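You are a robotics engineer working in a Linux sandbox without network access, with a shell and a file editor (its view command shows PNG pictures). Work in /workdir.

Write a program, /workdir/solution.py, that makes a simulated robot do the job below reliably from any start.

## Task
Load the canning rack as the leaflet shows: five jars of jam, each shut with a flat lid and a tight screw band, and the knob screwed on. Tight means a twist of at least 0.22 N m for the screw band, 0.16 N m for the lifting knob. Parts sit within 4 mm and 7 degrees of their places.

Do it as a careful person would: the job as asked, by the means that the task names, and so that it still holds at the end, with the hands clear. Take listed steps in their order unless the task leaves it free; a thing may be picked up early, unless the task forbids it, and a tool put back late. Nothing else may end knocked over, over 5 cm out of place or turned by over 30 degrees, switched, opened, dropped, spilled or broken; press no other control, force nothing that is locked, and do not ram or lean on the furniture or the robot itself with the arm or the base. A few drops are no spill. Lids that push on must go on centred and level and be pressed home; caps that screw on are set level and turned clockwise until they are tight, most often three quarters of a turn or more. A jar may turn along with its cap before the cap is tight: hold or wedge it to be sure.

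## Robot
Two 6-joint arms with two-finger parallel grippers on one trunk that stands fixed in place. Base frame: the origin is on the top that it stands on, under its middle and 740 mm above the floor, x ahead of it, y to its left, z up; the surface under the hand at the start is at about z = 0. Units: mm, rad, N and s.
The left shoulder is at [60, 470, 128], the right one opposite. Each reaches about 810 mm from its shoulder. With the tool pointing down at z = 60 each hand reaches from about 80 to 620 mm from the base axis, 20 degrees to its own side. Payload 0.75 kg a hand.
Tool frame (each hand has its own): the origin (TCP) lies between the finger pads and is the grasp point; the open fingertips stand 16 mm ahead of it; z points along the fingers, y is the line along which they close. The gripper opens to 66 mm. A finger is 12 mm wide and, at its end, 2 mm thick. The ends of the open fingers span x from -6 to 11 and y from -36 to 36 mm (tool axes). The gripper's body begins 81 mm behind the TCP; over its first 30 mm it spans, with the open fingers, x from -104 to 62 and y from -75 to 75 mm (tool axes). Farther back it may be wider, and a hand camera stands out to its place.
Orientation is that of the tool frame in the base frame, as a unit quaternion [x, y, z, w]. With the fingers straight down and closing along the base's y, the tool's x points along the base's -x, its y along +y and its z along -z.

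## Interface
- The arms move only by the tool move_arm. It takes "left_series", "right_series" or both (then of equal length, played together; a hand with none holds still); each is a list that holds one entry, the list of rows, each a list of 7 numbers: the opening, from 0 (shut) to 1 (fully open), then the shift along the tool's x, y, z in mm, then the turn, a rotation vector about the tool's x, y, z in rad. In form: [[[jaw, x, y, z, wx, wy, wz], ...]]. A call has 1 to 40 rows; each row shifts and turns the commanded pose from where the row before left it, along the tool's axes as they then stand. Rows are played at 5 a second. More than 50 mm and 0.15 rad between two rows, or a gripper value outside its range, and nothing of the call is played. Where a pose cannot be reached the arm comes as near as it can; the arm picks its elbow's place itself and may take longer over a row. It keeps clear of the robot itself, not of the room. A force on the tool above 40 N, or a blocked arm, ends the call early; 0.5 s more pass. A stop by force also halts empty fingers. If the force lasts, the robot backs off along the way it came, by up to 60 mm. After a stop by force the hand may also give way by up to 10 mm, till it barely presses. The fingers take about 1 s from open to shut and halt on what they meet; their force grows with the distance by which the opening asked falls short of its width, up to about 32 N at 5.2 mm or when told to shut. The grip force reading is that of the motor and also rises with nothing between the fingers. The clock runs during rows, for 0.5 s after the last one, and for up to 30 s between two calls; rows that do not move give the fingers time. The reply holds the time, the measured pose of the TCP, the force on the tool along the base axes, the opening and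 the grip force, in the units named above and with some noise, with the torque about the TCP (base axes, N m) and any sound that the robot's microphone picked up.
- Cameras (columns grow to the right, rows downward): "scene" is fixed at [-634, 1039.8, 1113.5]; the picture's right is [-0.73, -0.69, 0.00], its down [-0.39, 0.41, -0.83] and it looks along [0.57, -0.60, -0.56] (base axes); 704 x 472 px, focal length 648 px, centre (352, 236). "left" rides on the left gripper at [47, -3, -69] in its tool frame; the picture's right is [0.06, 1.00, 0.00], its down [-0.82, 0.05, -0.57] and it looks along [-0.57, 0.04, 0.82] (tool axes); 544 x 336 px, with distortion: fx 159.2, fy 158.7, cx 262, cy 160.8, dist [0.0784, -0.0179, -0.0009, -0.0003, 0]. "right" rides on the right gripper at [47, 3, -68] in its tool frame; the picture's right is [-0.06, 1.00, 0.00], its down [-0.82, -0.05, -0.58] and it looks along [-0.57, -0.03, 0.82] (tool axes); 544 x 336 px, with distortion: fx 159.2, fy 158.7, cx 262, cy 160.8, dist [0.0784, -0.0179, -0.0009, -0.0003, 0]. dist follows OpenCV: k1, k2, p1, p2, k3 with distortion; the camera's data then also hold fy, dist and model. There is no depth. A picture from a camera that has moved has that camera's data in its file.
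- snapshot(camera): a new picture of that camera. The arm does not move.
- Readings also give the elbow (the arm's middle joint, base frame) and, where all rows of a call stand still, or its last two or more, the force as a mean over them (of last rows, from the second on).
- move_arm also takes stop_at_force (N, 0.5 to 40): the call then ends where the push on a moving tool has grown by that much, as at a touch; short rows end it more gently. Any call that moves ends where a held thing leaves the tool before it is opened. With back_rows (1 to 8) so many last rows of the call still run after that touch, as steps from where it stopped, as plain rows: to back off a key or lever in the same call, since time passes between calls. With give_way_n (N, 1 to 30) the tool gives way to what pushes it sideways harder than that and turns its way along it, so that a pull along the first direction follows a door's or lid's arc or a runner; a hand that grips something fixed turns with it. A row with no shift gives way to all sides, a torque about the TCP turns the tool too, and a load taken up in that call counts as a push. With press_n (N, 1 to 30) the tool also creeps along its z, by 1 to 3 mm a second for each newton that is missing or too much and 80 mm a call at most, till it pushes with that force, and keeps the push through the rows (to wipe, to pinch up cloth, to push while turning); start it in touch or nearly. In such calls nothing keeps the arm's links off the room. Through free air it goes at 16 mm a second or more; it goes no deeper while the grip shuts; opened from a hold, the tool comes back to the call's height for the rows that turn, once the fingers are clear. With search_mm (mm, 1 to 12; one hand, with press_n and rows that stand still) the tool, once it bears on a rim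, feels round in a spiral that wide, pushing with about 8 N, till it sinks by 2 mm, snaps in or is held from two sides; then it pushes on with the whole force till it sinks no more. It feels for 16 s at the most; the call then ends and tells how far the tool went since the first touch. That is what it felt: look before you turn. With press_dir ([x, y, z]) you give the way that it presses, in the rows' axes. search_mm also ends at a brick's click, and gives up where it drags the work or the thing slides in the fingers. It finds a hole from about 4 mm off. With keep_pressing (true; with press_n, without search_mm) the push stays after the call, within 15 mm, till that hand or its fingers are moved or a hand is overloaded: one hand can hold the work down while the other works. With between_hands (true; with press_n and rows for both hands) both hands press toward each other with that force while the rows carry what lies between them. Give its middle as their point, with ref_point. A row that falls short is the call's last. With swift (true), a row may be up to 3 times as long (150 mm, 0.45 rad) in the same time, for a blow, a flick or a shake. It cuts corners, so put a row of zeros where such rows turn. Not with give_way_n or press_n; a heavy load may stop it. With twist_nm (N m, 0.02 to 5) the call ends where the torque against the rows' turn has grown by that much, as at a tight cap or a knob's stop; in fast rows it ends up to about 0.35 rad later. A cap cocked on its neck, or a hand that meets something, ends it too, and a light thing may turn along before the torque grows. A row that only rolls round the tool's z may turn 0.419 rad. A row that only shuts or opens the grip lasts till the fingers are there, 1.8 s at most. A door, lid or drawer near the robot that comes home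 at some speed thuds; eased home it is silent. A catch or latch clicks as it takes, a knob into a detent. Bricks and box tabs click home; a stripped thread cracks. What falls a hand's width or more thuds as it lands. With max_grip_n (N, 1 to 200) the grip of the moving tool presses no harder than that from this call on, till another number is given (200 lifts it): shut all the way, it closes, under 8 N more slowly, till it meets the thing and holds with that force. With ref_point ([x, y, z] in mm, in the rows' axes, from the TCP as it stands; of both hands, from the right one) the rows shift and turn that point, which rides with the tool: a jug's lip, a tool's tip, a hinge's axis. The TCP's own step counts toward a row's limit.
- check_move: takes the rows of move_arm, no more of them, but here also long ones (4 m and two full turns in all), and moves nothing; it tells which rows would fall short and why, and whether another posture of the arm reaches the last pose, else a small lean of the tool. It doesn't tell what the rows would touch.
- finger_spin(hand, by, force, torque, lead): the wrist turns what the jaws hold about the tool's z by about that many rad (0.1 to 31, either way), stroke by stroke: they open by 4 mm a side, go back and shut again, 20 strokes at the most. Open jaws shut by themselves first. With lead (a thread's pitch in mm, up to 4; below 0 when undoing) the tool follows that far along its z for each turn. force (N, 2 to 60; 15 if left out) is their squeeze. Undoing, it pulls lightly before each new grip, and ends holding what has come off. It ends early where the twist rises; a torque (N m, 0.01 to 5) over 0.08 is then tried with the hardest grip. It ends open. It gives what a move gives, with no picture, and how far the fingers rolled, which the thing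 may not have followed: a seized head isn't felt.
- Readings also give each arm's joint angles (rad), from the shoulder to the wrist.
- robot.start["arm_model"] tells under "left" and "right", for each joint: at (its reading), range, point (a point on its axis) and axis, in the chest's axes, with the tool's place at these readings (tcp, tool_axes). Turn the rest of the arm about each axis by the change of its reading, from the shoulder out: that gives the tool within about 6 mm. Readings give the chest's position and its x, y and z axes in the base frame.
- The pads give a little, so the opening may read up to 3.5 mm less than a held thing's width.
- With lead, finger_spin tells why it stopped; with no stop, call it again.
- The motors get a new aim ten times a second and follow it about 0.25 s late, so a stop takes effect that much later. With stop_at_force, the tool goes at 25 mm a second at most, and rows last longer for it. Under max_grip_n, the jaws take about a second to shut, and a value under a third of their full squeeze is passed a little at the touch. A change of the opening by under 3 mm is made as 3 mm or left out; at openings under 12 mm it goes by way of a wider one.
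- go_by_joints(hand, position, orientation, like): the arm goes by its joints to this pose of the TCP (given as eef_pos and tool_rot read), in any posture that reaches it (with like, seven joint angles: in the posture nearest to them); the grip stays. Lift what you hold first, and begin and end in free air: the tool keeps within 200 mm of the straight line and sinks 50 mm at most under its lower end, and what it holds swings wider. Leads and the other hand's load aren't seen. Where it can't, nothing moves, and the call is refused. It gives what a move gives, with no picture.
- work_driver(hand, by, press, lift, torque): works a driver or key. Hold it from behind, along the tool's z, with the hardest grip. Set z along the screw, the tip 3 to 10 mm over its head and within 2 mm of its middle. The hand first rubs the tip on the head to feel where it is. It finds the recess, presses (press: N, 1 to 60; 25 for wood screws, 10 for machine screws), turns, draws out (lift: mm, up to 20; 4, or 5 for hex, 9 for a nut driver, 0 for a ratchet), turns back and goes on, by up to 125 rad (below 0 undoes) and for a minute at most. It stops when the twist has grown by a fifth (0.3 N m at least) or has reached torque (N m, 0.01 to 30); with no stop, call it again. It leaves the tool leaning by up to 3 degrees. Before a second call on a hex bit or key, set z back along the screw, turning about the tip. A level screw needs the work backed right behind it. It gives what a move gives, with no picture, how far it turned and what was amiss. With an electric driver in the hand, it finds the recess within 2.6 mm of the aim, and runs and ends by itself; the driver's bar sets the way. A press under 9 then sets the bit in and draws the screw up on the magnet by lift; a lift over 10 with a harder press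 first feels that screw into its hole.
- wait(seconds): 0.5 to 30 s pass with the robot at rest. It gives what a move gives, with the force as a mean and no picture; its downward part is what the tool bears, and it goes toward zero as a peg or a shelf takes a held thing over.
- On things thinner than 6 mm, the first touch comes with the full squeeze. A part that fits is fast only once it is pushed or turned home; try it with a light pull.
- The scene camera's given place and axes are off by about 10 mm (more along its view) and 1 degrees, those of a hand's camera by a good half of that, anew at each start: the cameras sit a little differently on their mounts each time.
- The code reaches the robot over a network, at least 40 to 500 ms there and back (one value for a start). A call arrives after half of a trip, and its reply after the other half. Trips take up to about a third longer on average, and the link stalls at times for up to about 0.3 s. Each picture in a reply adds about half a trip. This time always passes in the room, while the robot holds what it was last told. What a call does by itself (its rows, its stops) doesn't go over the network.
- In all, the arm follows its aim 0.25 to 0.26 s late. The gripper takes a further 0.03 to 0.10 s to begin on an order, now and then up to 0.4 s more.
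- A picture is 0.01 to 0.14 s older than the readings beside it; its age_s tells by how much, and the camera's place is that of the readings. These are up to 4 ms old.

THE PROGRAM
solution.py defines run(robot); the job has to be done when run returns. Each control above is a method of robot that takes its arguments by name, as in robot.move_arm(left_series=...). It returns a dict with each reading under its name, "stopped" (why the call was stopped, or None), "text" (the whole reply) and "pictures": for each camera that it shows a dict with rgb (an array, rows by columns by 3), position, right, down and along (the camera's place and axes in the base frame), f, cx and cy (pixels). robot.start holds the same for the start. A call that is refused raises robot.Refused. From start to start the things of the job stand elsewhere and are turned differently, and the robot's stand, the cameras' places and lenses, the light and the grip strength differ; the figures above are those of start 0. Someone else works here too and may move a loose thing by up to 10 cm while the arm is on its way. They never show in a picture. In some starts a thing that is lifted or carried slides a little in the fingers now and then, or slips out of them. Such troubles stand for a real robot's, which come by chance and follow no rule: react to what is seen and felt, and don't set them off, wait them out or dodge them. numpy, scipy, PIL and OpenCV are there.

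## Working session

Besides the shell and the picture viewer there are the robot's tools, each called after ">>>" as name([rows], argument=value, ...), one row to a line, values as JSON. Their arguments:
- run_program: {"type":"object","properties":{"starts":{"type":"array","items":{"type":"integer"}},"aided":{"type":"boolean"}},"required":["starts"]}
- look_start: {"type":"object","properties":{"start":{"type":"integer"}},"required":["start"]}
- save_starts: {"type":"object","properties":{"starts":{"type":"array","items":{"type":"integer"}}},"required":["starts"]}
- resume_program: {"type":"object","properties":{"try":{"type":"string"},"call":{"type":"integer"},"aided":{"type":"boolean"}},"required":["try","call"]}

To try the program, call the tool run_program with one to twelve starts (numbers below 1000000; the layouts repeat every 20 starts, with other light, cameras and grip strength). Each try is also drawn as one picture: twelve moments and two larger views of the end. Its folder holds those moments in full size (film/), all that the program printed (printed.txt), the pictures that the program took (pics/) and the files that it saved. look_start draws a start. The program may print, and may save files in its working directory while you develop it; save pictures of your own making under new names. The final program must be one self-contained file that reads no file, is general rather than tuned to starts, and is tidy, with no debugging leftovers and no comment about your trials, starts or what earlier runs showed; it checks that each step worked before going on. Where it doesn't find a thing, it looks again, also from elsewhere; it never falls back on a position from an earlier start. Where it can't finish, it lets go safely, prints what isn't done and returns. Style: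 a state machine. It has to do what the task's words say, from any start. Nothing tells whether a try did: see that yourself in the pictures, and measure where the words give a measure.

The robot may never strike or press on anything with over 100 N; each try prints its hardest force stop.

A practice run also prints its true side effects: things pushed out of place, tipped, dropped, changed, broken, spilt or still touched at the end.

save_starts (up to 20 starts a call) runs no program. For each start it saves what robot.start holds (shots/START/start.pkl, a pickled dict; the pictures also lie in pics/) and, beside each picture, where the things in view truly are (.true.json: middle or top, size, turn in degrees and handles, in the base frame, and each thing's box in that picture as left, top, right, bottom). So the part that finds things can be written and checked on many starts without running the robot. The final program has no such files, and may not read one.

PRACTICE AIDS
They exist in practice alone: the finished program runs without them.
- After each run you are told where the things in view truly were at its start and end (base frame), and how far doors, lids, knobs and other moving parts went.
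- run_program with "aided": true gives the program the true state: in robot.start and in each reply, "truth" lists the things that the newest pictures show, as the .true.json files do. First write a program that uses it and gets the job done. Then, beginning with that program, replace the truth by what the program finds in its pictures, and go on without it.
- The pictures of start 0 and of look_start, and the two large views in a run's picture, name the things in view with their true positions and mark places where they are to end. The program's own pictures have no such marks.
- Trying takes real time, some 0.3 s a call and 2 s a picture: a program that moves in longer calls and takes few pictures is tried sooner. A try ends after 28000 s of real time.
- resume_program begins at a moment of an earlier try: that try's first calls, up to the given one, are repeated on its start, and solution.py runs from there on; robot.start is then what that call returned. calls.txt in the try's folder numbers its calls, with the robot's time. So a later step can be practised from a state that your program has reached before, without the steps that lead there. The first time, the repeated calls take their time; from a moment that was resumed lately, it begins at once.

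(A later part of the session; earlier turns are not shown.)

```bash
cd /workdir && sed -n 420,760p dev/p6_job.py
```

```text
        hand.settle_at(raised(taken, 22), within=4)
        hand.move(raised(put, 22), step=15)
        hand.settle_at(raised(put, 10), within=2)
        hand.move(raised(put, -1), step=4, free=False)
        print('    down', difference(hand.pose, put), turn)  #dbg
        self.rack = hand.pose @ inv(taken) @ self.rack
        self.withdraw(hand)
        hand.move(shifted(hand.pose, -40 * level(heading) + 25 * UP))
        if not self.follow_rack(hand.look(), True) or np.linalg.norm(difference(self.rack, goal) * [1, 1, 0, 0, 0, 100]) > 12:
            raise Trouble("the rack isn't where it was to go")
        self.resume = self.plan
        return self.resume

    # ---- states: loading

    def plan(self):
        """Picks the next step, in the leaflet's order."""
        self.resume = self.plan
        stage = min(slot.stage for slot in self.slots)
        self.loose.update({kind: [] for kind in (JAR, LID, BAND)[:stage]})
        self.fallen = [] if stage > EMPTY else self.fallen
        self.kind = KNOB if stage == TIGHT else (JAR, LID, BAND)[min(stage, LIDDED)]
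        self.hand = self.hands[HANDLING[self.kind].side]
        if stage == SEATED and self.glimpses():
            return self.review
        if stage == TIGHT:
            self.slot = self.post
            if self.post.stage > EMPTY:
                return self.finish if self.post.stage == TIGHT else self.screw_knob
        else:
            shoulder = self.hand.shoulder
            self.slot = max((s for s in self.slots if s.stage == stage), key=lambda s: np.linalg.norm(apply(self.rack, s.place) - shoulder))
            if stage >= STARTED:
                return self.run_down if stage == STARTED else self.tighten
        self.park(self.other(self.hand))
        if self.kind is LID and "left" not in self.slot.rims:
            return self.sight_rims
        return self.find if self.fall is None else self.seek

    def sight_rims(self):
        """Measures the rims of the open jars with the hand that will shut them. A jar whose rim doesn't show is checked anew."""
        hand = self.left
        for slot in self.slots:
            if "left" not in slot.rims:
                guess = self.rim(slot, hand)
                seen = self.look_at(hand, JAR, guess, *self.best_lean(hand, LID, guess), [2.5, 2.5, 1.5, 0.01, 0.01])
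                if seen is None:
                    self.hand, self.kind, self.slot, slot.stage = self.right, JAR, slot, EMPTY
                    return self.inspect
                slot.rims["left"] = upright(seen)
        return self.plan

    def find(self):
        """Finds a loose thing of the kind and looks at it from above. What the left hand doesn't find, the right one looks for."""
        kind, hand = self.kind, self.hand
        hand.jaw = 1.0
        outlooks, tried = list(OUTLOOKS[hand.side]), []
        for _ in range(25):
            if kind is JAR and self.fallen:
                return self.examine_jar
            guesses = [t for t in self.loose[kind] if sum(apart(t[0], pose) < 20 for pose in tried) < 2]
            if not guesses:
                if not outlooks:
                    break
                x, y, heading = outlooks.pop(0)
                hand.fly(frame(hand_axes(heading), (x, y, 230)), CLEAR)
                view = hand.look()
                for other in HANDLING:
                    if other is kind or HANDLING[other].side == hand.side:
                        self.note(other, view)
                continue
            guess = max(guesses, key=lambda t: (t[1] >= 1, min(t[1], 0.7) - apart(t[0], self.rack) / 3000))[0]
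            self.forget(kind, guess)
            tried.append(guess)
            try:
                lean, heading = self.best_lean(hand, kind, guess, self.seat)
            except Trouble:
                continue
            print('    guess', guess[:3, 3], guess[:3, 2], lean, heading)  #dbg
            for turn in (0, 0.8):
                hand.fly(hand.above(frame(hand_axes(heading + turn, lean), guess[:3, 3]), max(CLEAR, guess[2, 3] + 95)), CLEAR)
                near = [pose for pose in self.note(kind, hand.look(), guess) if apart(pose, guess) < 25]
                if kind is JAR and self.fallen:
                    break
                if near:
                    self.thing = near[0]
                    return self.examine_knob if kind is KNOB else self.pick
        if hand is self.right:
            raise Trouble(f"no loose {kind.name} is to be seen within reach")
        self.park(hand)
        self.hand = self.right
        return self.find

    def seek(self):
        """Looks from above round the place where a hand lost a thing."""
        hand, place, self.fall = self.hand, self.fall, None
        for turn in (1.2, 0):
            hand.fly(frame(hand_axes(hand.bearing(place) + turn), [*place[:2], 200]), CLEAR)
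            view = hand.look()
            self.follow_rack(view, False)
            self.note(self.kind, view, frame(origin=[*place[:2], self.kind.top]))
        return self.find

    def views_round(self, middle, height):
        """The right hand's views of a place from three sides."""
        hand, views = self.right, []
        hand.rise(CLEAR)
        for turn in (-1.1, 1.1, 0):
            heading = hand.bearing(middle) + turn
            pose = hand.within_reach(frame(hand_axes(heading), middle - 30 * abs(turn) * level(heading) + height * UP))
            if pose is not None and self.clearance(pose, FULL_OPENING, frame(origin=middle)) > 3:
                hand.travel(pose)
                views.append(hand.look())
        if not views:
            raise Trouble(f"the right hand can't look at {np.round(middle)}")
        return views

    def examine_knob(self):
        """Tells which way up the knob rests."""
        middle = self.thing[:3, 3] - MIDDLE[KNOB] * UP
        self.forget(KNOB, self.thing)
        self.thing, quality = fit_knob(self.views_round(middle, 55), middle)
        print('    knob', self.thing[:3, 3], self.thing[:3, 2], '%.2f' % quality)  #dbg
        if quality < 0.55:
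            raise Trouble("the knob isn't where it was seen")
        return self.pick if self.thing[2, 2] > 0.85 else self.stand_up

    def examine_jar(self):
        """Tells how a fallen jar lies or leans."""
        middle = self.fallen.pop(0)
        self.thing, quality = fit_fallen_jar([self.without_jars(view) for view in self.views_round(middle, 105)], middle)
        middle, axis = apply(self.thing, -MIDDLE[JAR] * UP), self.thing[:3, 2]
        print('    jar', middle, axis, '%.2f' % quality)  #dbg
        if quality < 0.5 or any(apart(self.rim(s, self.right), frame(origin=middle)) < 30 for s in self.slots if s.stage > EMPTY):
            raise Trouble("a fallen jar isn't where it was seen")
        if axis[2] < 0.4 and middle[2] < MAT_TOP + JAR.width / 2 + 5:
            self.thing = reaching(tilted_axes(LYING[JAR], heading_of(axis)), -MIDDLE[JAR] * UP, middle)
        return self.pick if axis[2] > 0.95 else self.stand_up

    def fallen_grasps(self, thing, leans):
        """The tool's poses that take a fallen thing, leaning toward its foot: (room, pose), the roomiest first."""
        hand, middle, grasps = self.right, apply(thing, -MIDDLE[self.kind] * UP), []
        way = heading_of(thing[:3, 2]) if thing[2, 2] > -0.85 else hand.bearing(middle) + np.pi / 2
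        for lean, side in product(leans, (1, -1)):
            pose = reaching(hand_axes(way + np.pi * (side > 0), side * lean), [2.6, 0, 10], middle)
            back = shifted(pose, -40 * pose[:3, 2])
            if all(q is not None and q[4] > 0.3 for q in map(hand.posture, (pose, back, raised(back, 50)))):
                grasps.append((self.clearance(pose, FULL_OPENING, frame(origin=middle)), pose))
        return sorted((g for g in grasps if g[0] > 0), key=lambda g: -g[0])

    def free_seats(self, tilt):
        """Poses at this tilt on the places that the jars or the fallen thing leave free, the roomiest first."""
        kind, posts = self.kind, self.obstacles()
        spots = [pose[:2, 3] for pose in self.taken[JAR]]
        spots += [np.mean(spots, 0)] if spots else []
        spots += [apply(self.thing, -MIDDLE[kind] * UP)[:2]] if kind is JAR else []
        rooms = [min((np.linalg.norm(posts[:, :2] - spot, axis=1) - posts[:, 2]).min(), np.linalg.norm(spot - self.rack[:2, 3]) - PLATE_RADIUS)
                 for spot in spots]
        spots = [np.r_[spots[k], MAT_TOP] for k in np.argsort(rooms)[::-1] if rooms[k] > np.hypot(kind.width, kind.height * (tilt > 0)) / 2 + 3]
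        if tilt == 0:
            return [resting(kind, spot, 0, 0) for spot in spots]
        seats = [resting(kind, spot, tilt, way) for spot in spots for way in np.arange(0, 6, 0.5)]
        return sorted(seats, key=lambda seat: -sum(room for room, _ in self.fallen_grasps(seat, (0.8, 0.9))))

    def stand_up(self):
        """Turns a fallen thing up, by a quarter turn at most; where the hand has no room to lean, it lays it elsewhere first."""
        hand, kind, tilt = self.right, self.kind, angle(self.thing[:3, 2], UP)
        raised_to = 0 if tilt < 2.2 else LYING[kind]
        leans = [lean for lean in (0, 0.3, 0.55, 0.72, 0.8, 0.9) if abs(tilt - raised_to - lean) < 1]
        self.fall, options = self.thing[:3, 3], []
        for leans, goal, detour in ((leans, raised_to, 0), ([0], max(tilt, LYING[kind]), 40)):
            for (room, pose), seat in product(self.fallen_grasps(self.thing, leans)[:4], self.free_seats(goal)[:3]):
                hand.held = inv(pose) @ self.thing
                heading, cost = self.best_heading(hand, lambda a: self.setting(hand, seat, a), seat)
                if heading is not None:
                    cost += detour + 50 * self.mishaps_at(pose) - 2 * min(room, 12) + 0.3 * len(options)
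                    options.append((cost, pose, seat, heading))
        if not options:
            raise Trouble(f"the fallen {kind.name} can't be reached")
        return self.turn_up(*min(options, key=lambda option: option[0])[1:])

    def turn_up(self, pose, seat, heading):
        """Takes the fallen thing with the tool at this pose and sets it on the seat."""
        hand, kind = self.right, self.kind
        print('    stand', pose[:3, 2], seat[:3, 3], seat[:3, 2], heading)  #dbg
        self.mishaps.append(pose)  # if it comes to another try, another grasp goes first
        hand.fly(shifted(pose, -40 * pose[:3, 2]), CLEAR)
        hand.settle_at(pose, within=1.5, step=10)
        hand.take(kind, self.thing, HANDLING[kind].grip)
        hand.fly(raised(self.setting(hand, seat, heading), 25), CLEAR)
        self.set_down(hand, seat, heading, 4, MAT_TOP + 2)
        self.withdraw(hand)
        middle, self.fall = apply(seat, -MIDDLE[kind] * UP), None
        if kind is JAR and seat[2, 2] < 0.5:
            self.fallen.insert(0, middle)
        else:
            self.forget(kind, seat)
            self.loose[kind].append((frame(origin=[*middle[:2], kind.top]), 1.0))
        return self.find

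    def pick(self):
        """Measures the thing from close by, takes it and lifts it."""
        kind, hand, how = self.kind, self.hand, HANDLING[self.kind]
        self.forget(kind, self.thing)
        shape = kind
        for _ in range(3):
            guess, expected = self.thing, shape
            lean, heading = self.best_lean(hand, kind, guess, *[self.seat] * (shape is kind))
            pose = hand.above(shifted(self.grasp(kind, guess, heading, lean), (how.depth + 28) * guess[:3, 2] * [1, 1, 0]), guess[2, 3] + 44)
            if np.linalg.norm(difference(pose, hand.pose)[3:]) > 0.5:
                hand.fly(pose, CLEAR)
            else:
                hand.move(pose)
            view = hand.look()
            shape, self.thing, quality = fit_either_way(kind, view, guess)
            print('    near', self.thing[:3, 3].round(1), self.thing[:3, 2], '%.2f %.2f' % (quality, face_share(shape, view, self.thing)), lean, shape.name * (shape is not kind))  #dbg
            if shape is kind and not is_there(kind, view, self.thing, quality):
                self.note(kind, view)
                raise Trouble(f"the {kind.name} isn't where it was seen")
            self.thing = raised(self.thing, max(0.0, shape.height - self.thing[2, 3]))
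            if angle(self.thing[:3, 2], UP) < 0.085:
                self.thing = upright(self.thing)
            if shape is expected and apart(self.thing, guess) < 4 and angle(self.thing[:3, 2], guess[:3, 2]) < 0.08:
                break
        pose, axis = self.grasp(kind, self.thing, heading, lean), self.thing[:3, 2]
        if how.depth > 15:
            hand.move(shifted(pose, (how.depth + 8) * axis), settle=0)
        hand.line_up(pose, TIP, 2.0, axis)
        hand.inch(TIP, apply(pose, TIP))
        print('    at', apply(hand.pose, TIP) - apply(pose, TIP), difference(hand.pose, pose)[3:])  #dbg
        hand.take(shape, self.thing, how.grip)
        if apart(self.thing, self.rack) > PLATE_RADIUS + kind.width / 2:
            self.taken[kind].append(self.thing)
        hand.move(shifted(pose, 15 * axis), hand.above(pose, pose[2, 3] + 32), step=[10, 20])
        hand.check_hold(hand.look())
        return self.place if shape is kind else self.turn_over

    def turn_over(self):
        """Hands a lid or band that was taken upside down to the other hand, which takes it from the far side."""
        kind, giver, taker = self.kind, self.hand, self.other(self.hand)
        way = unit((taker.shoulder - giver.shoulder) * [0, 1, 0])
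        lean = self.best_lean(taker, kind, raised(self.rim(self.slot, taker), HANDLING[kind].rest))[0]
        shown = self.setting(giver, frame(swing(UP, -way), MEETING), MEETING_ROLLS[giver.side])
        giver.fly(shown, MEETING[2])
        giver.settle_at(shown, within=2)
        giver.check_hold(giver.look())
        bottom = giver.pose @ giver.held
        top = frame(swing(UP, -bottom[:3, 2]), apply(bottom, -giver.kind.height * UP))
        taker.jaw = 1.0
        taker.fly(shifted(self.grasp(kind, top, MEETING_ROLLS[taker.side], lean), 50 * way), MEETING[2])
        try:
            for gap, spread in ((14, 4.0), (0, 1.5)):
                seen, quality = taker.measure(kind, top, spread)
                if quality < 0.45:
                    raise Trouble(f"the {kind.name} doesn't show to the hand that is to take it")
                top = frame(swing(UP, seen[:3, 2]), seen[:3, 3])
                pose = shifted(self.grasp(kind, top, MEETING_ROLLS[taker.side], lean), gap * way)
                taker.settle_at(pose, within=0.8, step=8)
                print('    meet', difference(taker.pose, pose), taker.aim - taker.q)  #dbg
            taker.take(kind, top, HANDLING[kind].grip)
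            spots = [frame(origin=[*p[:2, 3], MAT_TOP + kind.height]) for p in self.taken[JAR]] + self.taken[kind]
            self.hand, self.thing = taker, min(spots, key=lambda spot: abs(np.linalg.norm(spot[:3, 3] - taker.shoulder) - 350))
        finally:
            idle = self.other(self.hand)
            idle.let_go()
            idle.move(shifted(idle.pose, -50 * idle.pose[:3, 2]), step=12)
            self.park(idle)
        taker.check_hold(taker.look())
        return self.place

    def place(self):
        """Carries the thing to its place and sets it in."""
        kind, hand, slot, how = self.kind, self.hand, self.slot, HANDLING[self.kind]
        for _ in range(3):
            seat = self.seat
            heading = self.best_heading(hand, lambda a: self.setting(hand, seat, a), seat)[0]
            if heading is None:
                raise Trouble(f"the {kind.name}'s place can't be reached")
            if kind is KNOB:
                heading, sweep = self.free_sweep(hand, seat, 5.2)
            try:
                self.carry(hand, self.setting(hand, seat, heading), how.hover)
            finally:
                if kind is not KNOB and apart(hand.pose, seat) < 45:  # what is lost here may land in its place
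                    self.resume = self.inspect
            view = hand.look()
            hand.check_hold(view)
            if not self.follow_rack(view, hand is self.right) and not self.jar_shows(hand, view):
                raise Trouble("the rack doesn't show")
            if apart(self.seat, seat) < 8:
                break
        if kind is BAND:
            return self.hook_on(heading)
        for nudge in NUDGES:
            *aside, left = self.set_down(hand, shifted(self.seat, [*nudge, 0]), heading, how.entry, how.beyond) + [*nudge, 0]
            if kind is KNOB and left < 4.0 and self.thread_takes(hand, sweep):
                slot.stage, slot.turned = STARTED, sweep
                self.withdraw(hand)
                return self.plan
            if kind is not KNOB and left < 4.0 - how.beyond and (kind is not LID or np.hypot(*aside) < 1.8):
                self.withdraw(hand)
                return self.inspect
            hand.move(raised(hand.pose, how.entry + 18 - left), step=10)
            hand.check_hold(hand.look())
        raise Trouble(f"the {kind.name} doesn't go into its place")

    def hook_on(self, heading):
        """Sets a band on tilted: its low edge feels for the neck, then the rest swings down over the lid."""
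        hand, seat = self.hand, self.seat
        foot, pose = apply(hand.held, -BAND.height * UP), self.setting(hand, seat, heading)
        place = apply(pose, foot)

        def tilted(side, share):
            return reaching(rot(0.24 * share * np.cross(UP, side)) @ pose[:3, :3], foot, place - 2 * side + (1.5 + 6.5 * share) * UP)

        sides = [level(hand.bearing(place) + turn) for turn in (np.pi, 2.2, -2.2, 1.4, -1.4, 0)]
        sides = [side for side in sides if hand.posture(raised(tilted(side, 1), 20)) is not None]
        if not sides:
            raise Trouble("the band can't be tilted at its place")
        side = max(sides, key=lambda s: min(self.clearance(tilted(s, 1), BAND.width, seat), 10))
        hand.line_up(shifted(tilted(side, 1), 5.5 * side), foot, 7)
        for out in (3.5, -3):
            hand.inch(foot, place + out * side + 8 * UP, free=False)
            print('      hook', (apply(hand.pose, foot) - place) @ np.array([side, np.cross(UP, side), UP]).T, '%.1f' % wrap(heading_of(side) - hand.bearing(place)))  #dbg
        hand.move(*(tilted(side, share) for share in np.linspace(0.8, 0, 5)), free=False)
        print('      hook', (apply(hand.pose, foot) - place) @ np.array([side, np.cross(UP, side), UP]).T)  #dbg
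        if (apply(hand.pose, foot) - place)[2] < 6:
            hand.inch(foot, place - HANDLING[BAND].beyond * UP, free=False)
        hand.check_hold(hand.look())
        band = hand.pose @ hand.held
        print('      sits', band[:3, 3] - seat[:3, 3], apply(hand.pose, foot) - place, '%.2f %.2f' % (angle(band[:3, 2], UP), hand.sureness))  #dbg
        if band[2, 3] > seat[2, 3] + 5 or angle(band[:3, 2], UP) > 0.14:
            hand.move(raised(hand.pose, 18), step=10)
            self.resume = self.centre_lid
            raise Trouble("the band doesn't go over the lid")
        self.withdraw(hand)
        return self.inspect

    def inspect(self):
        """Checks that the thing sits in its place; one that sits badly is centred or taken again."""
        kind, hand, slot, seat = self.kind, self.hand, self.slot, self.seat
```

```bash
cd /workdir && sed -n 760,1003p dev/p6_job.py
```

```text
        kind, hand, slot, seat = self.kind, self.hand, self.slot, self.seat
        self.resume = self.inspect
        self.park(self.other(hand))
        for view in self.views_of(hand, seat, *self.best_lean(hand, kind, seat)):
            seen, quality = fit_thing(kind, [view], seat, [2.5, 2.5, 0.5, 0.01, 0.01] if kind is LID else [2.5, 2.5, 2.5, 0.05, 0.05])
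            face = face_share(kind, view, seen)
            print('    placed', seen[:3, 3].round(1), difference(seen, seat)[:5], '%.2f %.2f' % (quality, face), 'jam %.3f' % share_of(view, "jam", seat, [14, 17, 19, 21]))  #dbg
            if kind is LID:
                off = apart(seen, shifted(seat, 1.4 * unit((view.eye - seat[:3, 3]) * [1, 1, 0])))  # the thread makes it seem nearer
                sits = face > 0.7 and (quality < 0.5 or off < 3 + slot.shifts) and share_of(view, "jam", seat, [14, 17, 19, 21]) < 0.02
            else:
                sits = face > 0.3 and quality > 0.6 and np.linalg.norm(difference(seen, seat) * [1, 1, 1, 40, 40, 0]) < 5.0
            if sits:
                if kind is JAR:
                    slot.rims["right"] = frame(origin=[*seen[:2, 3], JAR.top])
                slot.stage, self.fall = slot.stage + 1, None
                return self.plan
            if kind is LID and face > 0.5 and slot.shifts < 5:
                return self.centre_lid
            self.thing, quality = fit_thing(kind, [view], seat, [6, 6, 4, 0.15, 0.15])
            print('    badly', self.thing[:3, 3].round(1), difference(self.thing, seat)[:5], '%.2f %.2f' % (quality, face_share(kind, view, self.thing)))  #dbg
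            if quality > 0.7 and face_share(kind, view, self.thing) > 0.5 and np.linalg.norm(difference(self.thing, seat) * [1, 1, 1, 40, 40, 0]) > 4.5:
                return self.pick
        if kind is LID:
            slot.rims.pop("left", None)  # the jar has to show open before another lid comes
        self.resume, self.fall = self.plan, seat[:3, 3] if self.fall is None else self.fall
        raise Trouble(f"the {kind.name} doesn't show in its place")

    def centre_lid(self):
        """Takes a lid that lies off the middle of its jar by its very edge, above the neck, and moves it over."""
        hand, rim = self.right, self.rim(self.slot, self.right)
        self.kind, self.slot.stage, self.resume = LID, JARRED, self.inspect
        self.slot.shifts += 1
        self.park(self.left)
        bearing = hand.bearing(rim[:3, 3])
        lid = self.look_at(hand, LID, raised(rim, 4), 0, bearing, [6, 6, 0.5, 0.03, 0.03])
        if lid is None:
            raise Trouble("a lid doesn't show on its jar")
        heading = bearing + wrap(2 * (heading_of(lid[:3, 3] - rim[:3, 3]) - bearing)) / 2
        for height in (2.4, 1.2, 0.0, -1.2):
            pose = reaching(hand_axes(heading), TIP, [*lid[:2, 3], rim[2, 3] + height])
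            hand.line_up(pose, TIP, 2.0)
            hand.inch(TIP, apply(pose, TIP))
            hand.set_jaw(0, max_grip_n=HANDLING[LID].grip)
            print('    edge', hand.width, apply(hand.pose, TIP) - rim[:3, 3])  #dbg
            if hand.width > LID.width - 4:
                break
            hand.set_jaw(FULL_OPENING)
        self.thing = lid
        hand.take(LID, lid, HANDLING[LID].grip)
        hand.move(raised(hand.pose, 13), step=7)
        hand.check_hold(hand.look())
        self.set_down(hand, raised(rim, HANDLING[LID].rest), heading, 4, -1)
        self.withdraw(hand)
        return self.inspect

    # ---- states: screwing

    def run_down(self):
        """Turns a band down its thread until the jar turns along."""
        hand, slot = self.right, self.slot
        self.park(self.left)
        guess = raised(self.rim(slot, hand), HANDLING[BAND].rest)
        heading, sweep = self.free_sweep(hand, guess, 3.4)
        top = self.look_at(hand, BAND, guess, 0, heading, [2.5, 2.5, 2.5, 0.03, 0.03])
        if top is None:
            raise Trouble("a band doesn't show")
        print('    sweep', heading - hand.bearing(top[:3, 3]), sweep)  #dbg
        strokes = int(np.ceil(9.4 / sweep))
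        for stroke in range(strokes):
            sunk = min(BAND_TRAVEL, THREAD_LEAD * slot.turned / (2 * np.pi))
            hand.settle_at(frame(hand_axes(heading), [*top[:2, 3], guess[2, 3] + 8 - sunk]), within=1.5, step=12)
            hand.grip(BAND.width)
            was = hand.pose  #dbg
            turned = hand.play(hand.bear(9) + hand.roll(sweep))
            print('    stroke', turned, hand.width, '%.2f' % hand.twist, hand.pose[:3, 3] - was[:3, 3])  #dbg
            slot.turned += sweep
            hand.let_go()
            if not turned:
                raise Trouble("the hand was stopped while it turned a band")
            if stroke < strokes - 1:
                hand.play(hand.roll(-sweep))
        hand.move(raised(hand.pose, 36), step=15)
        seen, quality = fit_thing(BAND, [hand.look()], raised(top, -BAND_TRAVEL), [2.5, 2.5, 2.5, 0.03, 0.03])
        print('    after', seen[:3, 3].round(1), difference(seen, top)[:5], '%.2f' % quality)  #dbg
        if quality > 0.6:
            change = (seen[:3, 3] - slot.rims.get("right", seen)[:3, 3]) * [1, 1, 0]
            slot.rims = {side: shifted(rim, change) for side, rim in slot.rims.items()}
        hand.rise(CLEAR)
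        if quality > 0.6 and seen[2, 3] > guess[2, 3] - 0.4 * BAND_TRAVEL:
            raise Trouble("a band didn't go down its thread")
        slot.stage = SEATED
        return self.plan

    def review(self):
        """Looks from above at what was only glimpsed where the hands will need the room."""
        hand, guess = self.right, self.glimpses()[0]
        self.forget(KNOB, guess)
        self.park(self.left)
        hand.fly(frame(hand_axes(hand.bearing(guess[:3, 3])), [*guess[:2, 3], CLEAR]), CLEAR)
        self.loose[KNOB] += [(pose, 1.0) for pose, _ in find_things(KNOB, hand.look(), guess[:2, 3] - 25, guess[:2, 3] + 25)]
        return self.plan

    def tighten(self):
        """One hand holds the jar while the other twists its band tight."""
        slot = self.slot
        holder, way = self.best_hands(self.rim(slot, self.right))
        turner = self.other(holder)
        self.park(turner)
        if holder.q[4] > 0:
            self.park(holder)
        hold = holding_jar(self.rim(slot, holder), way)
        back = shifted(hold, 25 * level(way))
        holder.jaw = turner.jaw = 1.0
        holder.swing_to(holder.posture(raised(back, 110), -1))
        holder.move(raised(back, 15))
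        holder.settle_at(back, within=1.5)
        holder.look()  #dbg
        holder.move(hold, step=10)
        print('    holder', difference(holder.pose, hold))  #dbg
        holder.grip(JAR.width)
        holder.play(holder.bear(0))
        print('    holder', holder.width, difference(holder.pose, hold))  #dbg
        guess = raised(self.rim(slot, turner), HANDLING[BAND].rest - BAND_TRAVEL)
        turner.fly(raised(turning_band(guess, way), 65), CLEAR)
        top, quality = fit_thing(BAND, [turner.look()], guess, [2.5, 2.5, 1.5, 0.02, 0.02])
        print('    band', difference(top, guess)[:5], '%.2f' % quality)  #dbg
        pose = turning_band(top if quality > 0.55 else guess, way)
        turner.move(raised(pose, 18))
        turner.settle_at(pose, within=1.5, step=8)
        turner.grip(BAND.width)
        before, slot.borne = slot.borne, turner.wring(BAND_TWIST, 0.025)
        slot.stage = TIGHT if slot.borne > 0.75 or min(slot.borne, before) > 0.6 else SEATED if slot.borne > 0.45 else STARTED
        self.withdraw(turner)
        self.park(turner)
        self.withdraw(holder)
        if slot.stage != TIGHT:
            raise Trouble("a band didn't come tight")
        return self.plan

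    def screw_knob(self):
        """Turns the knob down the post: quickly in a soft grip, near its seat slowly in a hard one. Then twists it tight."""
        hand, post, tight = self.right, self.post, False
        self.park(self.left)
        heading, sweep = self.free_sweep(hand, self.seat, 5.2)
        for view in self.views_of(hand, self.seat, 0, heading):
            view.hide(self.seat, KNOB.width / 2 + 2, KNOB.height)
            if self.follow_rack(view, True):
                break
        else:
            raise Trouble("the rack doesn't show")
        middle, height = self.seat[:2, 3], self.seat[2, 3] - 6
        hand.travel(frame(hand_axes(heading), [*middle, height + 40]))
        for _ in range(10):
            sunk = KNOB_LEAD * min(post.turned, KNOB_THREAD) / (2 * np.pi)
            hand.settle_at(frame(hand_axes(heading), [*middle, height - sunk]), within=1.5, step=12)
            hand.grip(KNOB.width, 16)
            was = hand.pose  #dbg
            start, quick = hand.q[5], np.clip(KNOB_THREAD - 1.0 - post.turned, 0.05, sweep)
            free = hand.play(hand.roll(quick), twist_nm=0.13) and hand.twist < 0.13
            print('    stroke', free, hand.width, '%.2f %.2f' % (hand.twist, hand.q[5]), hand.pose[:3, 3] - was[:3, 3], hand.reply['stopped'])  #dbg
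            if quick < sweep or not free:
                hand.grip(KNOB.width)
                hand.play(hand.bear(12))  # the push keeps the rack from turning along
                rest = max(0.1, sweep - hand.roll_sign * (hand.q[5] - start))
                if not hand.play(hand.roll(rest, 0.07), twist_nm=0.1) or hand.twist > 0.13:
                    print('    slow', hand.width, '%.2f %.2f' % (hand.twist, hand.q[5]), hand.pose[:3, 3] - was[:3, 3], hand.reply['stopped'])  #dbg
                    tight = hand.wring(KNOB_TWIST, 0.014) > 0.75
            post.turned += hand.roll_sign * (hand.q[5] - start)
            middle = hand.pose[:2, 3]  # the light rack goes where the fingers take it
            hand.let_go()
            if tight:
                break
            hand.play(hand.roll(hand.roll_sign * (start - hand.q[5])))
        hand.move(raised(hand.pose, 35), hand.above(hand.pose, CLEAR + 20), step=[15, 30])
        print('    knob', post.turned, tight, middle - self.seat[:2, 3])  #dbg
        if not tight or post.turned < 0.75 * KNOB_THREAD:
            raise Trouble("the knob isn't down and tight")
        post.stage = TIGHT
        return self.plan

    # ---- states: the end

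    def finish(self):
        """Takes the hands clear."""
        for hand in sorted(self.hands.values(), key=lambda h: h.q[4] < 0):
            self.park(hand)
        print("Done: five jars are shut tight in the rack, and the knob is screwed on.")

    def recover(self):
        """Gets both hands free after a step that did not work; what they hold goes back where it came from."""
        for hand in sorted(self.hands.values(), key=lambda h: h.q[4] < 0):
            hand.play(hand.still(1))
            self.mishaps.append(hand.pose)
            if hand.kind is not None:
                self.fall = (self.thing if hand.holds() else hand.pose)[:3, 3]
            if hand.holds():
                hand.check_hold(hand.look())
                heading = self.best_heading(hand, lambda a: self.setting(hand, self.thing, a), self.thing)[0]
                if heading is None:
                    heading = hand.bearing(self.thing[:3, 3])
                self.carry(hand, self.setting(hand, self.thing, heading), 35)
                self.set_down(hand, self.thing, heading, 8, HANDLING[self.kind].beyond)
            self.withdraw(hand)
            hand.jaw, hand.kind = 1.0, None
            if hand.q[4] < 0:
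                self.park(self.other(hand))
                self.park(hand)
        return self.resume

    def give_up(self):
        """Lets go, takes the hands clear and prints what isn't done."""
        for hand in sorted(self.hands.values(), key=lambda h: h.q[4] < 0):
            for step in (self.withdraw, Hand.let_go, self.park):
                try:
                    step(hand)
                except self.troubles as trouble:
                    print(f"give_up: {trouble}")
        for stage, what in ((JARRED, "jars aren't in the rack"), (LIDDED, "lids aren't on"), (STARTED, "bands aren't on"), (TIGHT, "bands aren't tight")):
            count = sum(slot.stage < stage for slot in self.slots)
            if count:
                print(f"Not done: {count} of the 5 {what}.")
        if self.post.stage < TIGHT:
            print("Not done: the knob isn't screwed tight.")

    def step(self, state):
        """Runs a state and gives the next. A state that keeps coming up with nothing gained ends the job."""
        progress = (state.__name__, self.resume.__name__ if self.slot is None else sum(s.stage for s in self.slots + [self.post]))
        self.tries[progress] += 1
        if self.tries[progress] > MOST_TRIES:
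            return self.give_up
        try:
            return state()
        except self.troubles as trouble:
            print(f"{state.__name__}: {trouble}")
            print('    TROUBLE')  #dbg
            return self.recover


def run(robot):
    job = Job(robot)
    state = job.fit_cameras
    while state is not None:
        state = job.step(state)
```

```bash
cd /workdir && cat dev/p5_hand.py; cat dev/t274.py; cat dev/full.py; cat dev/harness.py; cat dev/rec.py
```

```text
# ---------------------------------------------------------------- a hand with its camera

OFFSET_SPREAD = np.radians([1.3, 0.5, 0.5, 3.0, 2.2, 2.5])
FREE_SPAN = [(120, -200), (360, 120)]  # the corners of the stretch round the rack in which a way may bend


def box(*spans):
    return np.stack(np.meshgrid(*[np.linspace(a, b, int(np.ceil((b - a) / 12)) + 1) for a, b in spans]), -1).reshape(-1, 3)


def gripper_points(width):
    """Points of the gripper in the tool frame: fingers, rail, bracket, camera and wrist."""
    fingers = [(x, side * (width / 2 + y), 16 - h) for h in range(0, 97, 6) for side in (1, -1)
               for x in np.linspace(max(-2.3 - 0.365 * h, -28), min(7.5 + 0.2 * h, 20), 3 + h // 16)
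               for y in (0.1 * h, min(2 + 0.44 * h, 34))]
    return np.vstack([fingers, box((-28, 22), (-75, 75), (-108, -81)), box((-106, -20), (-25, 25), (-140, -94)),
                      box((30, 62), (-16, 16), (-88, -57)), box((-28, 28), (-35, 35), (-230, -108))])


class Hand(Arm):
    """An arm with its camera, and the pose in the tool frame of what it holds."""

    def __init__(self, robot, side):
        super().__init__(robot, side)
        self.nominal = inv(self.tool) @ camera_pose(robot.start["pictures"][side])
        self.mount, self.cast = self.nominal, np.zeros(2)
        self.kind = self.held = self.sureness = None

    def look(self):
        return View(self.robot.snapshot(camera=self.side)["pictures"][self.side], self.pose, self.mount, self.width, self.cast)

    def bearing(self, point):
        return heading_of(point - self.shoulder)

    def within_reach(self, pose):
        """The pose, with the fingers leant from or toward the shoulder as far as the reach needs; or None."""
        axis = np.cross(level(self.bearing(pose[:3, 3])), UP)
        for lean in (0, 0.06, -0.06, 0.12, -0.12, 0.2, -0.2, 0.3, -0.3, 0.4, -0.4, 0.5, -0.5, 0.65):
            leant = nudged(pose, np.r_[0, 0, 0, lean * axis])
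            if self.posture(leant) is not None:
                return leant
        return None

    def above(self, pose, height):
        """The pose at this height, within reach."""
        high = self.within_reach(raised(pose, height - pose[2, 3]))
        if high is None:
            raise Trouble(f"the {self.side} arm can't get above {np.round(pose[:3, 3])}")
        return high

    def eased(self, pose):
        """A pose on the way, leant into easy reach where that can be done."""
        leant = self.within_reach(pose)
        return pose if leant is None else leant

    def travel(self, pose, step=45.0):
        """To a far pose in free air, at an even height."""
        heights = np.linspace(self.pose[2, 3], pose[2, 3], 9)[1:]
        way = [self.eased(raised(stop, height - stop[2, 3])) for stop, height in zip(self.way_to(pose, 8), heights)]
        gaps = [difference(b, a) for a, b in zip([self.pose] + way, way)]
        size = max(max(np.linalg.norm(g[:3]) / step, np.linalg.norm(g[3:]) / 0.12) for g in gaps)
        self.move(*(way if size > 0.6 else way[1::2] if size > 0.25 else way[-1:]), step=step)

    def rise(self, height):
        if self.pose[2, 3] < height - 12:
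            self.move(self.above(self.pose, height), settle=0)

    def fly(self, pose, height):
        """Up to the height, across, and down to the pose if that is lower."""
        self.rise(height)
        self.travel(self.above(pose, max(height, pose[2, 3])))
        if pose[2, 3] < height - 1:
            self.move(pose)

    def detours(self, way, obstacles, floor):
        """The way bent so that less of what the hand holds passes high over obstacles, the best first; last the way as it is."""
        line, t = np.array([apply(stop, self.held[:3, 3])[:2] for stop in way]), np.linspace(0, 1, len(way))[:, None]
        sizes = np.linalg.norm(line[-1] - line[0]) * np.linspace(0, 0.7, 1000)[:, None, None]
        early, late = sizes * np.random.default_rng(0).normal(size=(2, 1000, 1, 2))
        bends = 3 * t * (1 - t) * ((1 - t) * early + t * late)
        curves, known = line + bends, np.vstack([line, FREE_SPAN])
        near = np.linalg.norm(curves[:, :, None] - obstacles[:, :2], axis=3) < obstacles[:, 2] + self.kind.width / 2 + 13
        costs = (np.linalg.norm(np.diff(curves, axis=1), axis=2) * (np.where(near, obstacles[:, 3] - floor, 0).max(2)[:, 1:].clip(0) + 14)).sum(1)
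        fits = (curves >= known.min(0)) & (curves <= known.max(0)) & (np.linalg.norm(curves - self.shoulder[:2], axis=2, keepdims=True) < 660)
        better = [k for k in np.argsort(costs) if costs[k] < 0.9 * costs[0] and fits[k].all()]
        return [[shifted(stop, [*bend, 0]) for stop, bend in zip(way, bends[k])] for k in better[:5] + [0]]

    def over(self, way, obstacles, floor):
        """The way, raised no higher than the floor and the obstacles ask for the hand and what it holds."""
        sunk = 1.1 * self.kind.height  # it may slide a little
        foot = np.vstack([share * self.kind.width * RADIAL[::6] for share in (0.5, 0.2)]) - sunk * UP
        points, needs = np.vstack([gripper_points(self.width), apply(self.held, foot)]), []
        for stop in way:
            places = apply(stop, points)
            near = np.linalg.norm(places[:, None, :2] - obstacles[:, :2], axis=2) < obstacles[:, 2] + 10
            tops = np.maximum(np.where(near, obstacles[:, 3], 0).max(1), floor)
            needs.append(stop[2, 3] + (tops + 12 - places[:, 2]).max())
        needs[0], needs[-1] = max(needs[0], way[0][2, 3]), max(needs[-1], way[-1][2, 3])
        heights = [max(need - 0.8 * apart(stop, other) for need, other in zip(needs, way)) for stop in way]
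        print('    carry', np.round(heights[::3]), heights[-1] - way[-1][2, 3], way[len(way) * 2 // 3][:2, 3].round())  #dbg
        return [self.above(stop, height) for stop, height in zip(way, heights)]

    def carry(self, pose, obstacles, floor):
        """Takes what it holds to the pose or above it: gently and low, round the obstacles rather than over them.

        An obstacle is (x, y, radius, top).
        """
        gap = difference(pose, self.pose)
        way = [self.pose, *self.way_to(pose, int(max(np.linalg.norm(gap[:3]) / 13, np.linalg.norm(gap[3:]) / 0.1)) + 1)]
        for detour in self.detours(way, obstacles, floor):
            try:
                track = self.track(self.over(detour, obstacles, floor), 24)
            except Trouble:
                continue
            return self.follow(track)
        raise Trouble(f"the {self.side} arm can't carry the {self.kind.name} to {np.round(pose[:3, 3])}")

    def line_up(self, pose, point, height, axis=UP):
        """Brings the tool over the pose, so that one of its points stands this far up the axis from its place."""
        place = apply(pose, point)
        goal = self.solve(pose, self.q + self.offsets)
        if goal is None:
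            raise Trouble(f"the {self.side} arm can't reach {np.round(place)}")
        start = self.forward(self.inched(goal, point, place + (height + 10) * axis))[0]
        self.move(start, step=20, settle=3)
        if apart(self.pose, start) > 3:
            self.move(start)
        for more in (4.5, 2.5, 1.2, 0):
            off = apply(self.pose, point) - place
            if off @ axis < height - 0.5 or (more < 4 and np.linalg.norm(np.cross(off, axis)) < 0.45):
                break
            self.inch(point, place + min(height + more, off @ axis - 0.8) * axis)
            print('      inch', apply(self.pose, point) - place - (height + more) * axis)  #dbg
            if (apply(self.pose, point) - place) @ axis > height + more + 4:
                raise Trouble(f"the {self.side} hand meets something above {np.round(place)}")

    def lower(self, pose, point, entry, beyond):
        """Down to a pose whose last stretch is a fit, and a little beyond, pressing lightly; gives how far the point is off."""
        self.line_up(pose, point, entry + 2.5)
        place = apply(pose, point)
        for height in np.linspace(entry, -beyond, int(np.clip((entry + beyond) / 3.4, 1, 3)) + 1)[1:]:
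            self.inch(point, place + height * UP, free=False)
            left = apply(self.pose, point) - place
            print('      down', '%.1f' % height, left, self.reply[self.side + '_contact_force'])  #dbg
            if not 2 - beyond < left[2] < height + 2.2:
                break
        return left

    def grip(self, width, force=200):
        """Shuts the fingers on a thing of this width."""
        self.set_jaw(0, max_grip_n=force)
        if not -6 < self.width - width < 3:
            raise Trouble(f"the {self.side} fingers shut to {self.width:.0f} mm on a thing of {width:.0f} mm")

    def wring(self, twist, step):
        """Twists what the fingers grip, step by step, up to this torque about the upright; gives the share that it bore.

        Where the fingers slip before that, the third highest reading counts.
        """
        shares = [0.0] * 3
        for _ in range(12):
            if not self.play(self.roll(step, step / 2 + 1e-6)):
                break
            about_upright = self.reply[self.side + "_moment"][2]
            print('      twist %.2f %.2f' % (self.twist, about_upright))  #dbg
            shares.append(min(self.twist, about_upright / 0.75) / twist)
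            if shares[-1] > 1 or self.twist > 1.5 * twist:
                return 1.0
        return sorted(shares)[-3]

    def take(self, kind, thing, force):
        """Shuts the fingers on the thing at this pose."""
        self.grip(kind.width, force)
        self.kind, self.held, self.sureness = kind, inv(self.pose) @ thing, 0.6
        self.held[1, 3] = 0

    def let_go(self):
        """Eases the arm and opens the fingers."""
        rows = self.bear(0) + self.still(1)
        self.jaw, self.kind = 1.0, None
        self.play(rows + self.still(3))

    def holds(self):
        return self.kind is not None and 0.45 * self.kind.width < self.width < self.kind.width + 5

    def measure(self, kind, guess, spread):
        """The pose near the guess of a thing that faces the hand, whichever way that points, and how well it fits."""
        view = self.look()
        view.tool = np.eye(4)
        seen, quality = fit_thing(kind, [view], inv(self.pose) @ guess, [spread, spread, spread / 2 + 0.3, 0.025, 0.025])
        print('    faces', difference(seen, inv(self.pose) @ guess), '%.2f' % quality)  #dbg
        return self.pose @ seen, quality

    def check_hold(self, view):
        """Measures how the thing sits in the fingers and leaves it out of the view; tells whether it shows clearly."""
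        if not self.holds():
            raise Trouble(f"the {self.kind.name} slipped out of the fingers")
        own = copy(view)
        own.tool = np.eye(4)
        down = -self.held[:3, 2] * min(1.0, self.kind.height / 40)
        held, quality = fit_thing(self.kind, [own], self.held, [1.5, 0.5, 1.5, 0.015, 0.06])
        if quality < 0.75:
            fits = [fit_thing(self.kind, [own], shifted(self.held, slide * down), [4, 0.5, 4, 0.03, 0.2]) for slide in (0, 8, 16)]
            better = max(fits, key=lambda f: f[1])
            held, quality = better if better[1] > quality + 0.1 else (held, quality)
        print('    held', held[:3, 3].round(1), held[:3, 2], '%.2f' % quality, 'was', self.held[:3, 3].round(1), self.held[:3, 2], self.width)  #dbg
        slid = np.linalg.norm(difference(held, self.held) * [1, 1, 0.7, 25, 25, 0]) > 2.5
        needed = 0.87 if self.kind in (LID, SEAL) else 0.6  # a lid has little room to slide, and its edge is easily mistaken
        if quality > (needed if slid else self.sureness):
            self.held, self.sureness = held, quality
        view.hide(view.tool @ self.held, self.kind.width / 2 + 2, self.kind.height)
        return quality > 0.55


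def find_offsets(hands, sightings):
    """Sets the arms' joint offsets from (hand, joint readings, rack in the tool frame) of a rack at rest.

    Gives the rack's pose and the hands of the sightings that agree with it.
    """
    roughs = [hand.forward(q)[0] @ seen for hand, q, seen in sightings]
    rough = min(roughs, key=lambda r: sum(angle(r[:3, 0], other[:3, 0]) for other in roughs))
    start = frame(rot(UP * heading_of(rough[:3, 0])), rough[:3, 3] * [1, 1, 0])

    def rack(x):
        return nudged(start, np.r_[x[12:14], 0, 0, 0, x[14]])

    def misfit(x):
        offsets = dict(zip(hands, x[:12].reshape(2, 6)))
        return np.concatenate([difference(hand.forward(q + offsets[hand])[0] @ seen, rack(x)) * [1, 1, 1, 250, 250, 250]
                               for hand, q, seen in sightings])

    x = np.zeros(15)
    for scale in (20, 3, 0.5):
        x = fit(misfit, x, np.r_[OFFSET_SPREAD, OFFSET_SPREAD, 60, 60, 0.3], scale)
    for hand, offsets in zip(hands, x[:12].reshape(2, 6)):
        hand.offsets = offsets
    print("    misfit", np.abs(misfit(x)).reshape(-1, 6).max(1))  #dbg
    return rack(x), [s[0] for s, errors in zip(sightings, misfit(x).reshape(-1, 6)) if np.abs(errors).max() < 3.5]
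import sys,json,glob,types; sys.path.insert(0,'/workdir/dev')
from harness import *
D='runs/052_start274/pics/'
robot=types.SimpleNamespace(start=pickle.load(open('shots/274/start.pkl','rb')))
H={s:Hand(robot,s) for s in ('left','right')}
def pic(f):
    j=json.load(open(f[:-4]+'.json')); j['rgb']=cv2.imread(f)[...,::-1]; return j
if __name__=='__main__':
    ims=[]
    for s,h in H.items():
        fs=[f for f in sorted(glob.glob(D+f'*_{s}.png')) if '/000_' not in f][:3]
        views=[View(pic(f),camera_pose(pic(f))@inv(h.nominal),h.nominal,w) for f,w in zip(fs,(66,40,20))]
        m=find_mount(views,h.nominal); print(s,[f[-13:] for f in fs],None if m is None else difference(inv(h.nominal)@m,np.eye(4))*[1,1,1,57.3,57.3,57.3])
        row=[]
        for v,f in zip(views,fs):
            im=cv2.imread(f); im=(255*(im/255)**.6).astype(np.uint8)
            for side in (1,-1):
                pts=np.vstack([a+np.linspace(0,1,14)[:,None]*(b-a) for a,b in FINGER]); pts=(pts+[0,v.width/2,0])*[1,side,1]
                for p in v.pixels(apply(inv(m),pts)): cv2.circle(im,tuple(p.round().astype(int)),0,(0,255,0),-1)
            row.append(im)
        ims.append(np.hstack(row))
    cv2.imwrite('v/a.png',np.vstack(ims))
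import sys; sys.path.insert(0,'/workdir/dev')
from exp import *
def run(robot):
    robot=Recorder(robot); job=Job(robot); loop(job,job.fit_cameras,robot); print(' '*2600+'.')
"""dev only: runs a Job with checkpoints; resumes from a checkpoint"""
import sys,pickle,traceback,time,os,json; sys.path.insert(0,'/workdir/dev')
import core
from core import *
from rec import Recorder
np.set_printoptions(precision=2,suppress=True,linewidth=200)
KINDS={k.name:k for k in (JAR,LID,BAND,KNOB,SEAL,CUP)}
class P(pickle.Pickler):
    def persistent_id(s,o):
        if isinstance(o,Recorder): return 'robot'
        if isinstance(o,Kind): return o.name
def save(job,state,robot):
    os.makedirs('ck',exist_ok=True); P(open('ck/%03d.pkl'%robot.n,'wb')).dump((job,state.__name__ if state else None))
def load(path,robot):
    class U(pickle.Unpickler):
        def persistent_load(s,i): return robot if i=='robot' else KINDS[i]
    job,name=U(open(path,'rb')).load()
    if robot is not None: robot.n=int(os.path.basename(path)[:-4])
    return job,name
def loop(job,state,robot,stop=None):
    try:
        while state:
            save(job,state,robot); print('[%d] %s'%(robot.n,state.__name__),job.kind.name if job.kind else '',job.slots.index(job.slot) if job.slot in job.slots else '','t=%.0f'%max(h.reply['time'] for h in job.hands.values()),flush=True)
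            if stop and stop(job,state): break
            robot.tag=state.__name__
            state=job.step(state)
        save(job,state,robot); print('[%d] end'%robot.n,[s.stage for s in job.slots],job.post.stage)
    except Exception: traceback.print_exc(file=sys.stdout)
    finally: robot.save()
import pickle, zlib, numpy as np
class Recorder:
    """wraps the robot; logs calls to rec.stream, one pickle each"""
    def __init__(s,robot,keep_truth=True):
        s._r=robot; s.start=robot.start; s.Refused=robot.Refused; s.tag=None; s.truth=robot.start.get('truth'); s.n=0
        s.f=open('rec.stream','wb'); pickle.dump(('start',{},robot.start),s.f)
    def __getattr__(s,name):
        f=getattr(s._r,name)
        def g(**k):
            r=f(**k); s.n+=1; pickle.dump((name,dict(k,tag=s.tag,n=s.n),r),s.f); s.f.flush()
            for l in r.get('text','').splitlines():
                if not l.startswith(('left','right','chest','time','taken','stops so far','hardest press')): print('    NOTE',s.n,l[:150])
            if r.get('truth') is not None: s.truth=r['truth']
            return r
        return g
    def save(s): s.f.flush()
def read_log(d):
    import os
    if os.path.exists(d+'/rec.pkl'): return pickle.load(open(d+'/rec.pkl','rb'))
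    out=[]
    with open(d+'/rec.stream','rb') as f:
        while True:
            try: out.append(pickle.load(f))
            except (EOFError,pickle.UnpicklingError): return out
def shots(path):
    """[(tag, side, picture, last move reply, truth)]"""
    log=pickle.load(open(path,'rb')); last=log[0][2]; out=[]
    for n,k,r in log[1:]:
        if n=='snapshot': out.append((k['tag'],k['camera'],r['pictures'][k['camera']],last,r.get('truth')))
        elif 'time' in r: last=r
    return log[0][2],out
```

```bash
cd /workdir && ls runs/052_start274/pics | head -80 | tr '\n' ' '; head -70 runs/052_start274/calls.txt | cut -c1-110
```

```text
000_left.json 000_left.png 000_right.json 000_right.png 000_scene.json 000_scene.png 001_right.json 001_right.png 003_right.json 003_right.png 005_right.json 005_right.png 008_left.json 008_left.png 010_left.json 010_left.png 012_left.json 012_left.png 018_left.json 018_left.png 020_left.json 020_left.png 023_left.json 023_left.png 025_left.json 025_left.png 028_left.json 028_left.png 032_right.json 032_right.png 035_right.json 035_right.png 037_right.json 037_right.png 040_right.json 040_right.png 042_right.json 042_right.png 049_left.json 049_left.png 051_left.json 051_left.png 054_left.json 054_left.png 056_left.json 056_left.png 060_right.json 060_right.png 063_right.json 063_right.png 065_right.json 065_right.png 068_right.json 068_right.png 070_right.json 070_right.png 077_left.json 077_left.png 079_left.json 079_left.png 082_left.json 082_left.png 084_left.json 084_left.png 088_right.json 088_right.png 091_right.json 091_right.png 093_right.json 093_right.png 095_right.json 095_right.png 098_right.json 098_right.png 104_left.json 104_left.png 106_left.json 106_left.png 108_left.json 108_left.png 1 0.1 s snapshot
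2 1.7 s move_arm
3 1.8 s snapshot
4 3.4 s move_arm
5 3.5 s snapshot
6 5.8 s move_arm
7 5.8 s snapshot
8 7.5 s move_arm
9 7.6 s snapshot
10 9.4 s move_arm
11 9.5 s snapshot
12 11.7 s move_arm
13 14.4 s move_arm
14 18.6 s move_arm
15 18.7 s snapshot
16 21.8 s move_arm
17 21.9 s snapshot
18 26.7 s move_arm
19 26.8 s snapshot
20 29.9 s move_arm
21 30.0 s snapshot
22 32.4 s move_arm
23 32.5 s snapshot
24 37.4 s move_arm
25 41.8 s move_arm
26 41.9 s snapshot
27 45.2 s move_arm
28 45.3 s snapshot
29 48.8 s move_arm
30 48.9 s snapshot
31 51.4 s move_arm
32 51.5 s snapshot
33 53.9 s move_arm
34 54.0 s snapshot
35 56.0 s move_arm
36 56.8 s move_arm
37 61.0 s move_arm
38 65.2 s move_arm
39 65.3 s snapshot
40 68.9 s move_arm
41 69.0 s snapshot
42 71.5 s move_arm
43 71.6 s snapshot
44 73.8 s move_arm
45 73.9 s snapshot
46 78.3 s move_arm
47 82.5 s move_arm
48 82.6 s snapshot
49 85.8 s move_arm
50 85.9 s snapshot
51 89.4 s move_arm
52 89.5 s snapshot
53 92.0 s move_arm
54 92.1 s snapshot
55 94.6 s move_arm
56 94.7 s snapshot
57 96.6 s move_arm
58 97.4 s move_arm
59 101.6 s move_arm
60 105.9 s move_arm
61 106.0 s snapshot
62 109.5 s move_arm
63 109.6 s snapshot
64 112.1 s move_arm
65 112.2 s snapshot
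66 114.5 s move_arm
67 114.6 s snapshot
68 118.9 s move_arm
69 123.2 s move_arm
70 123.2 s snapshot
```

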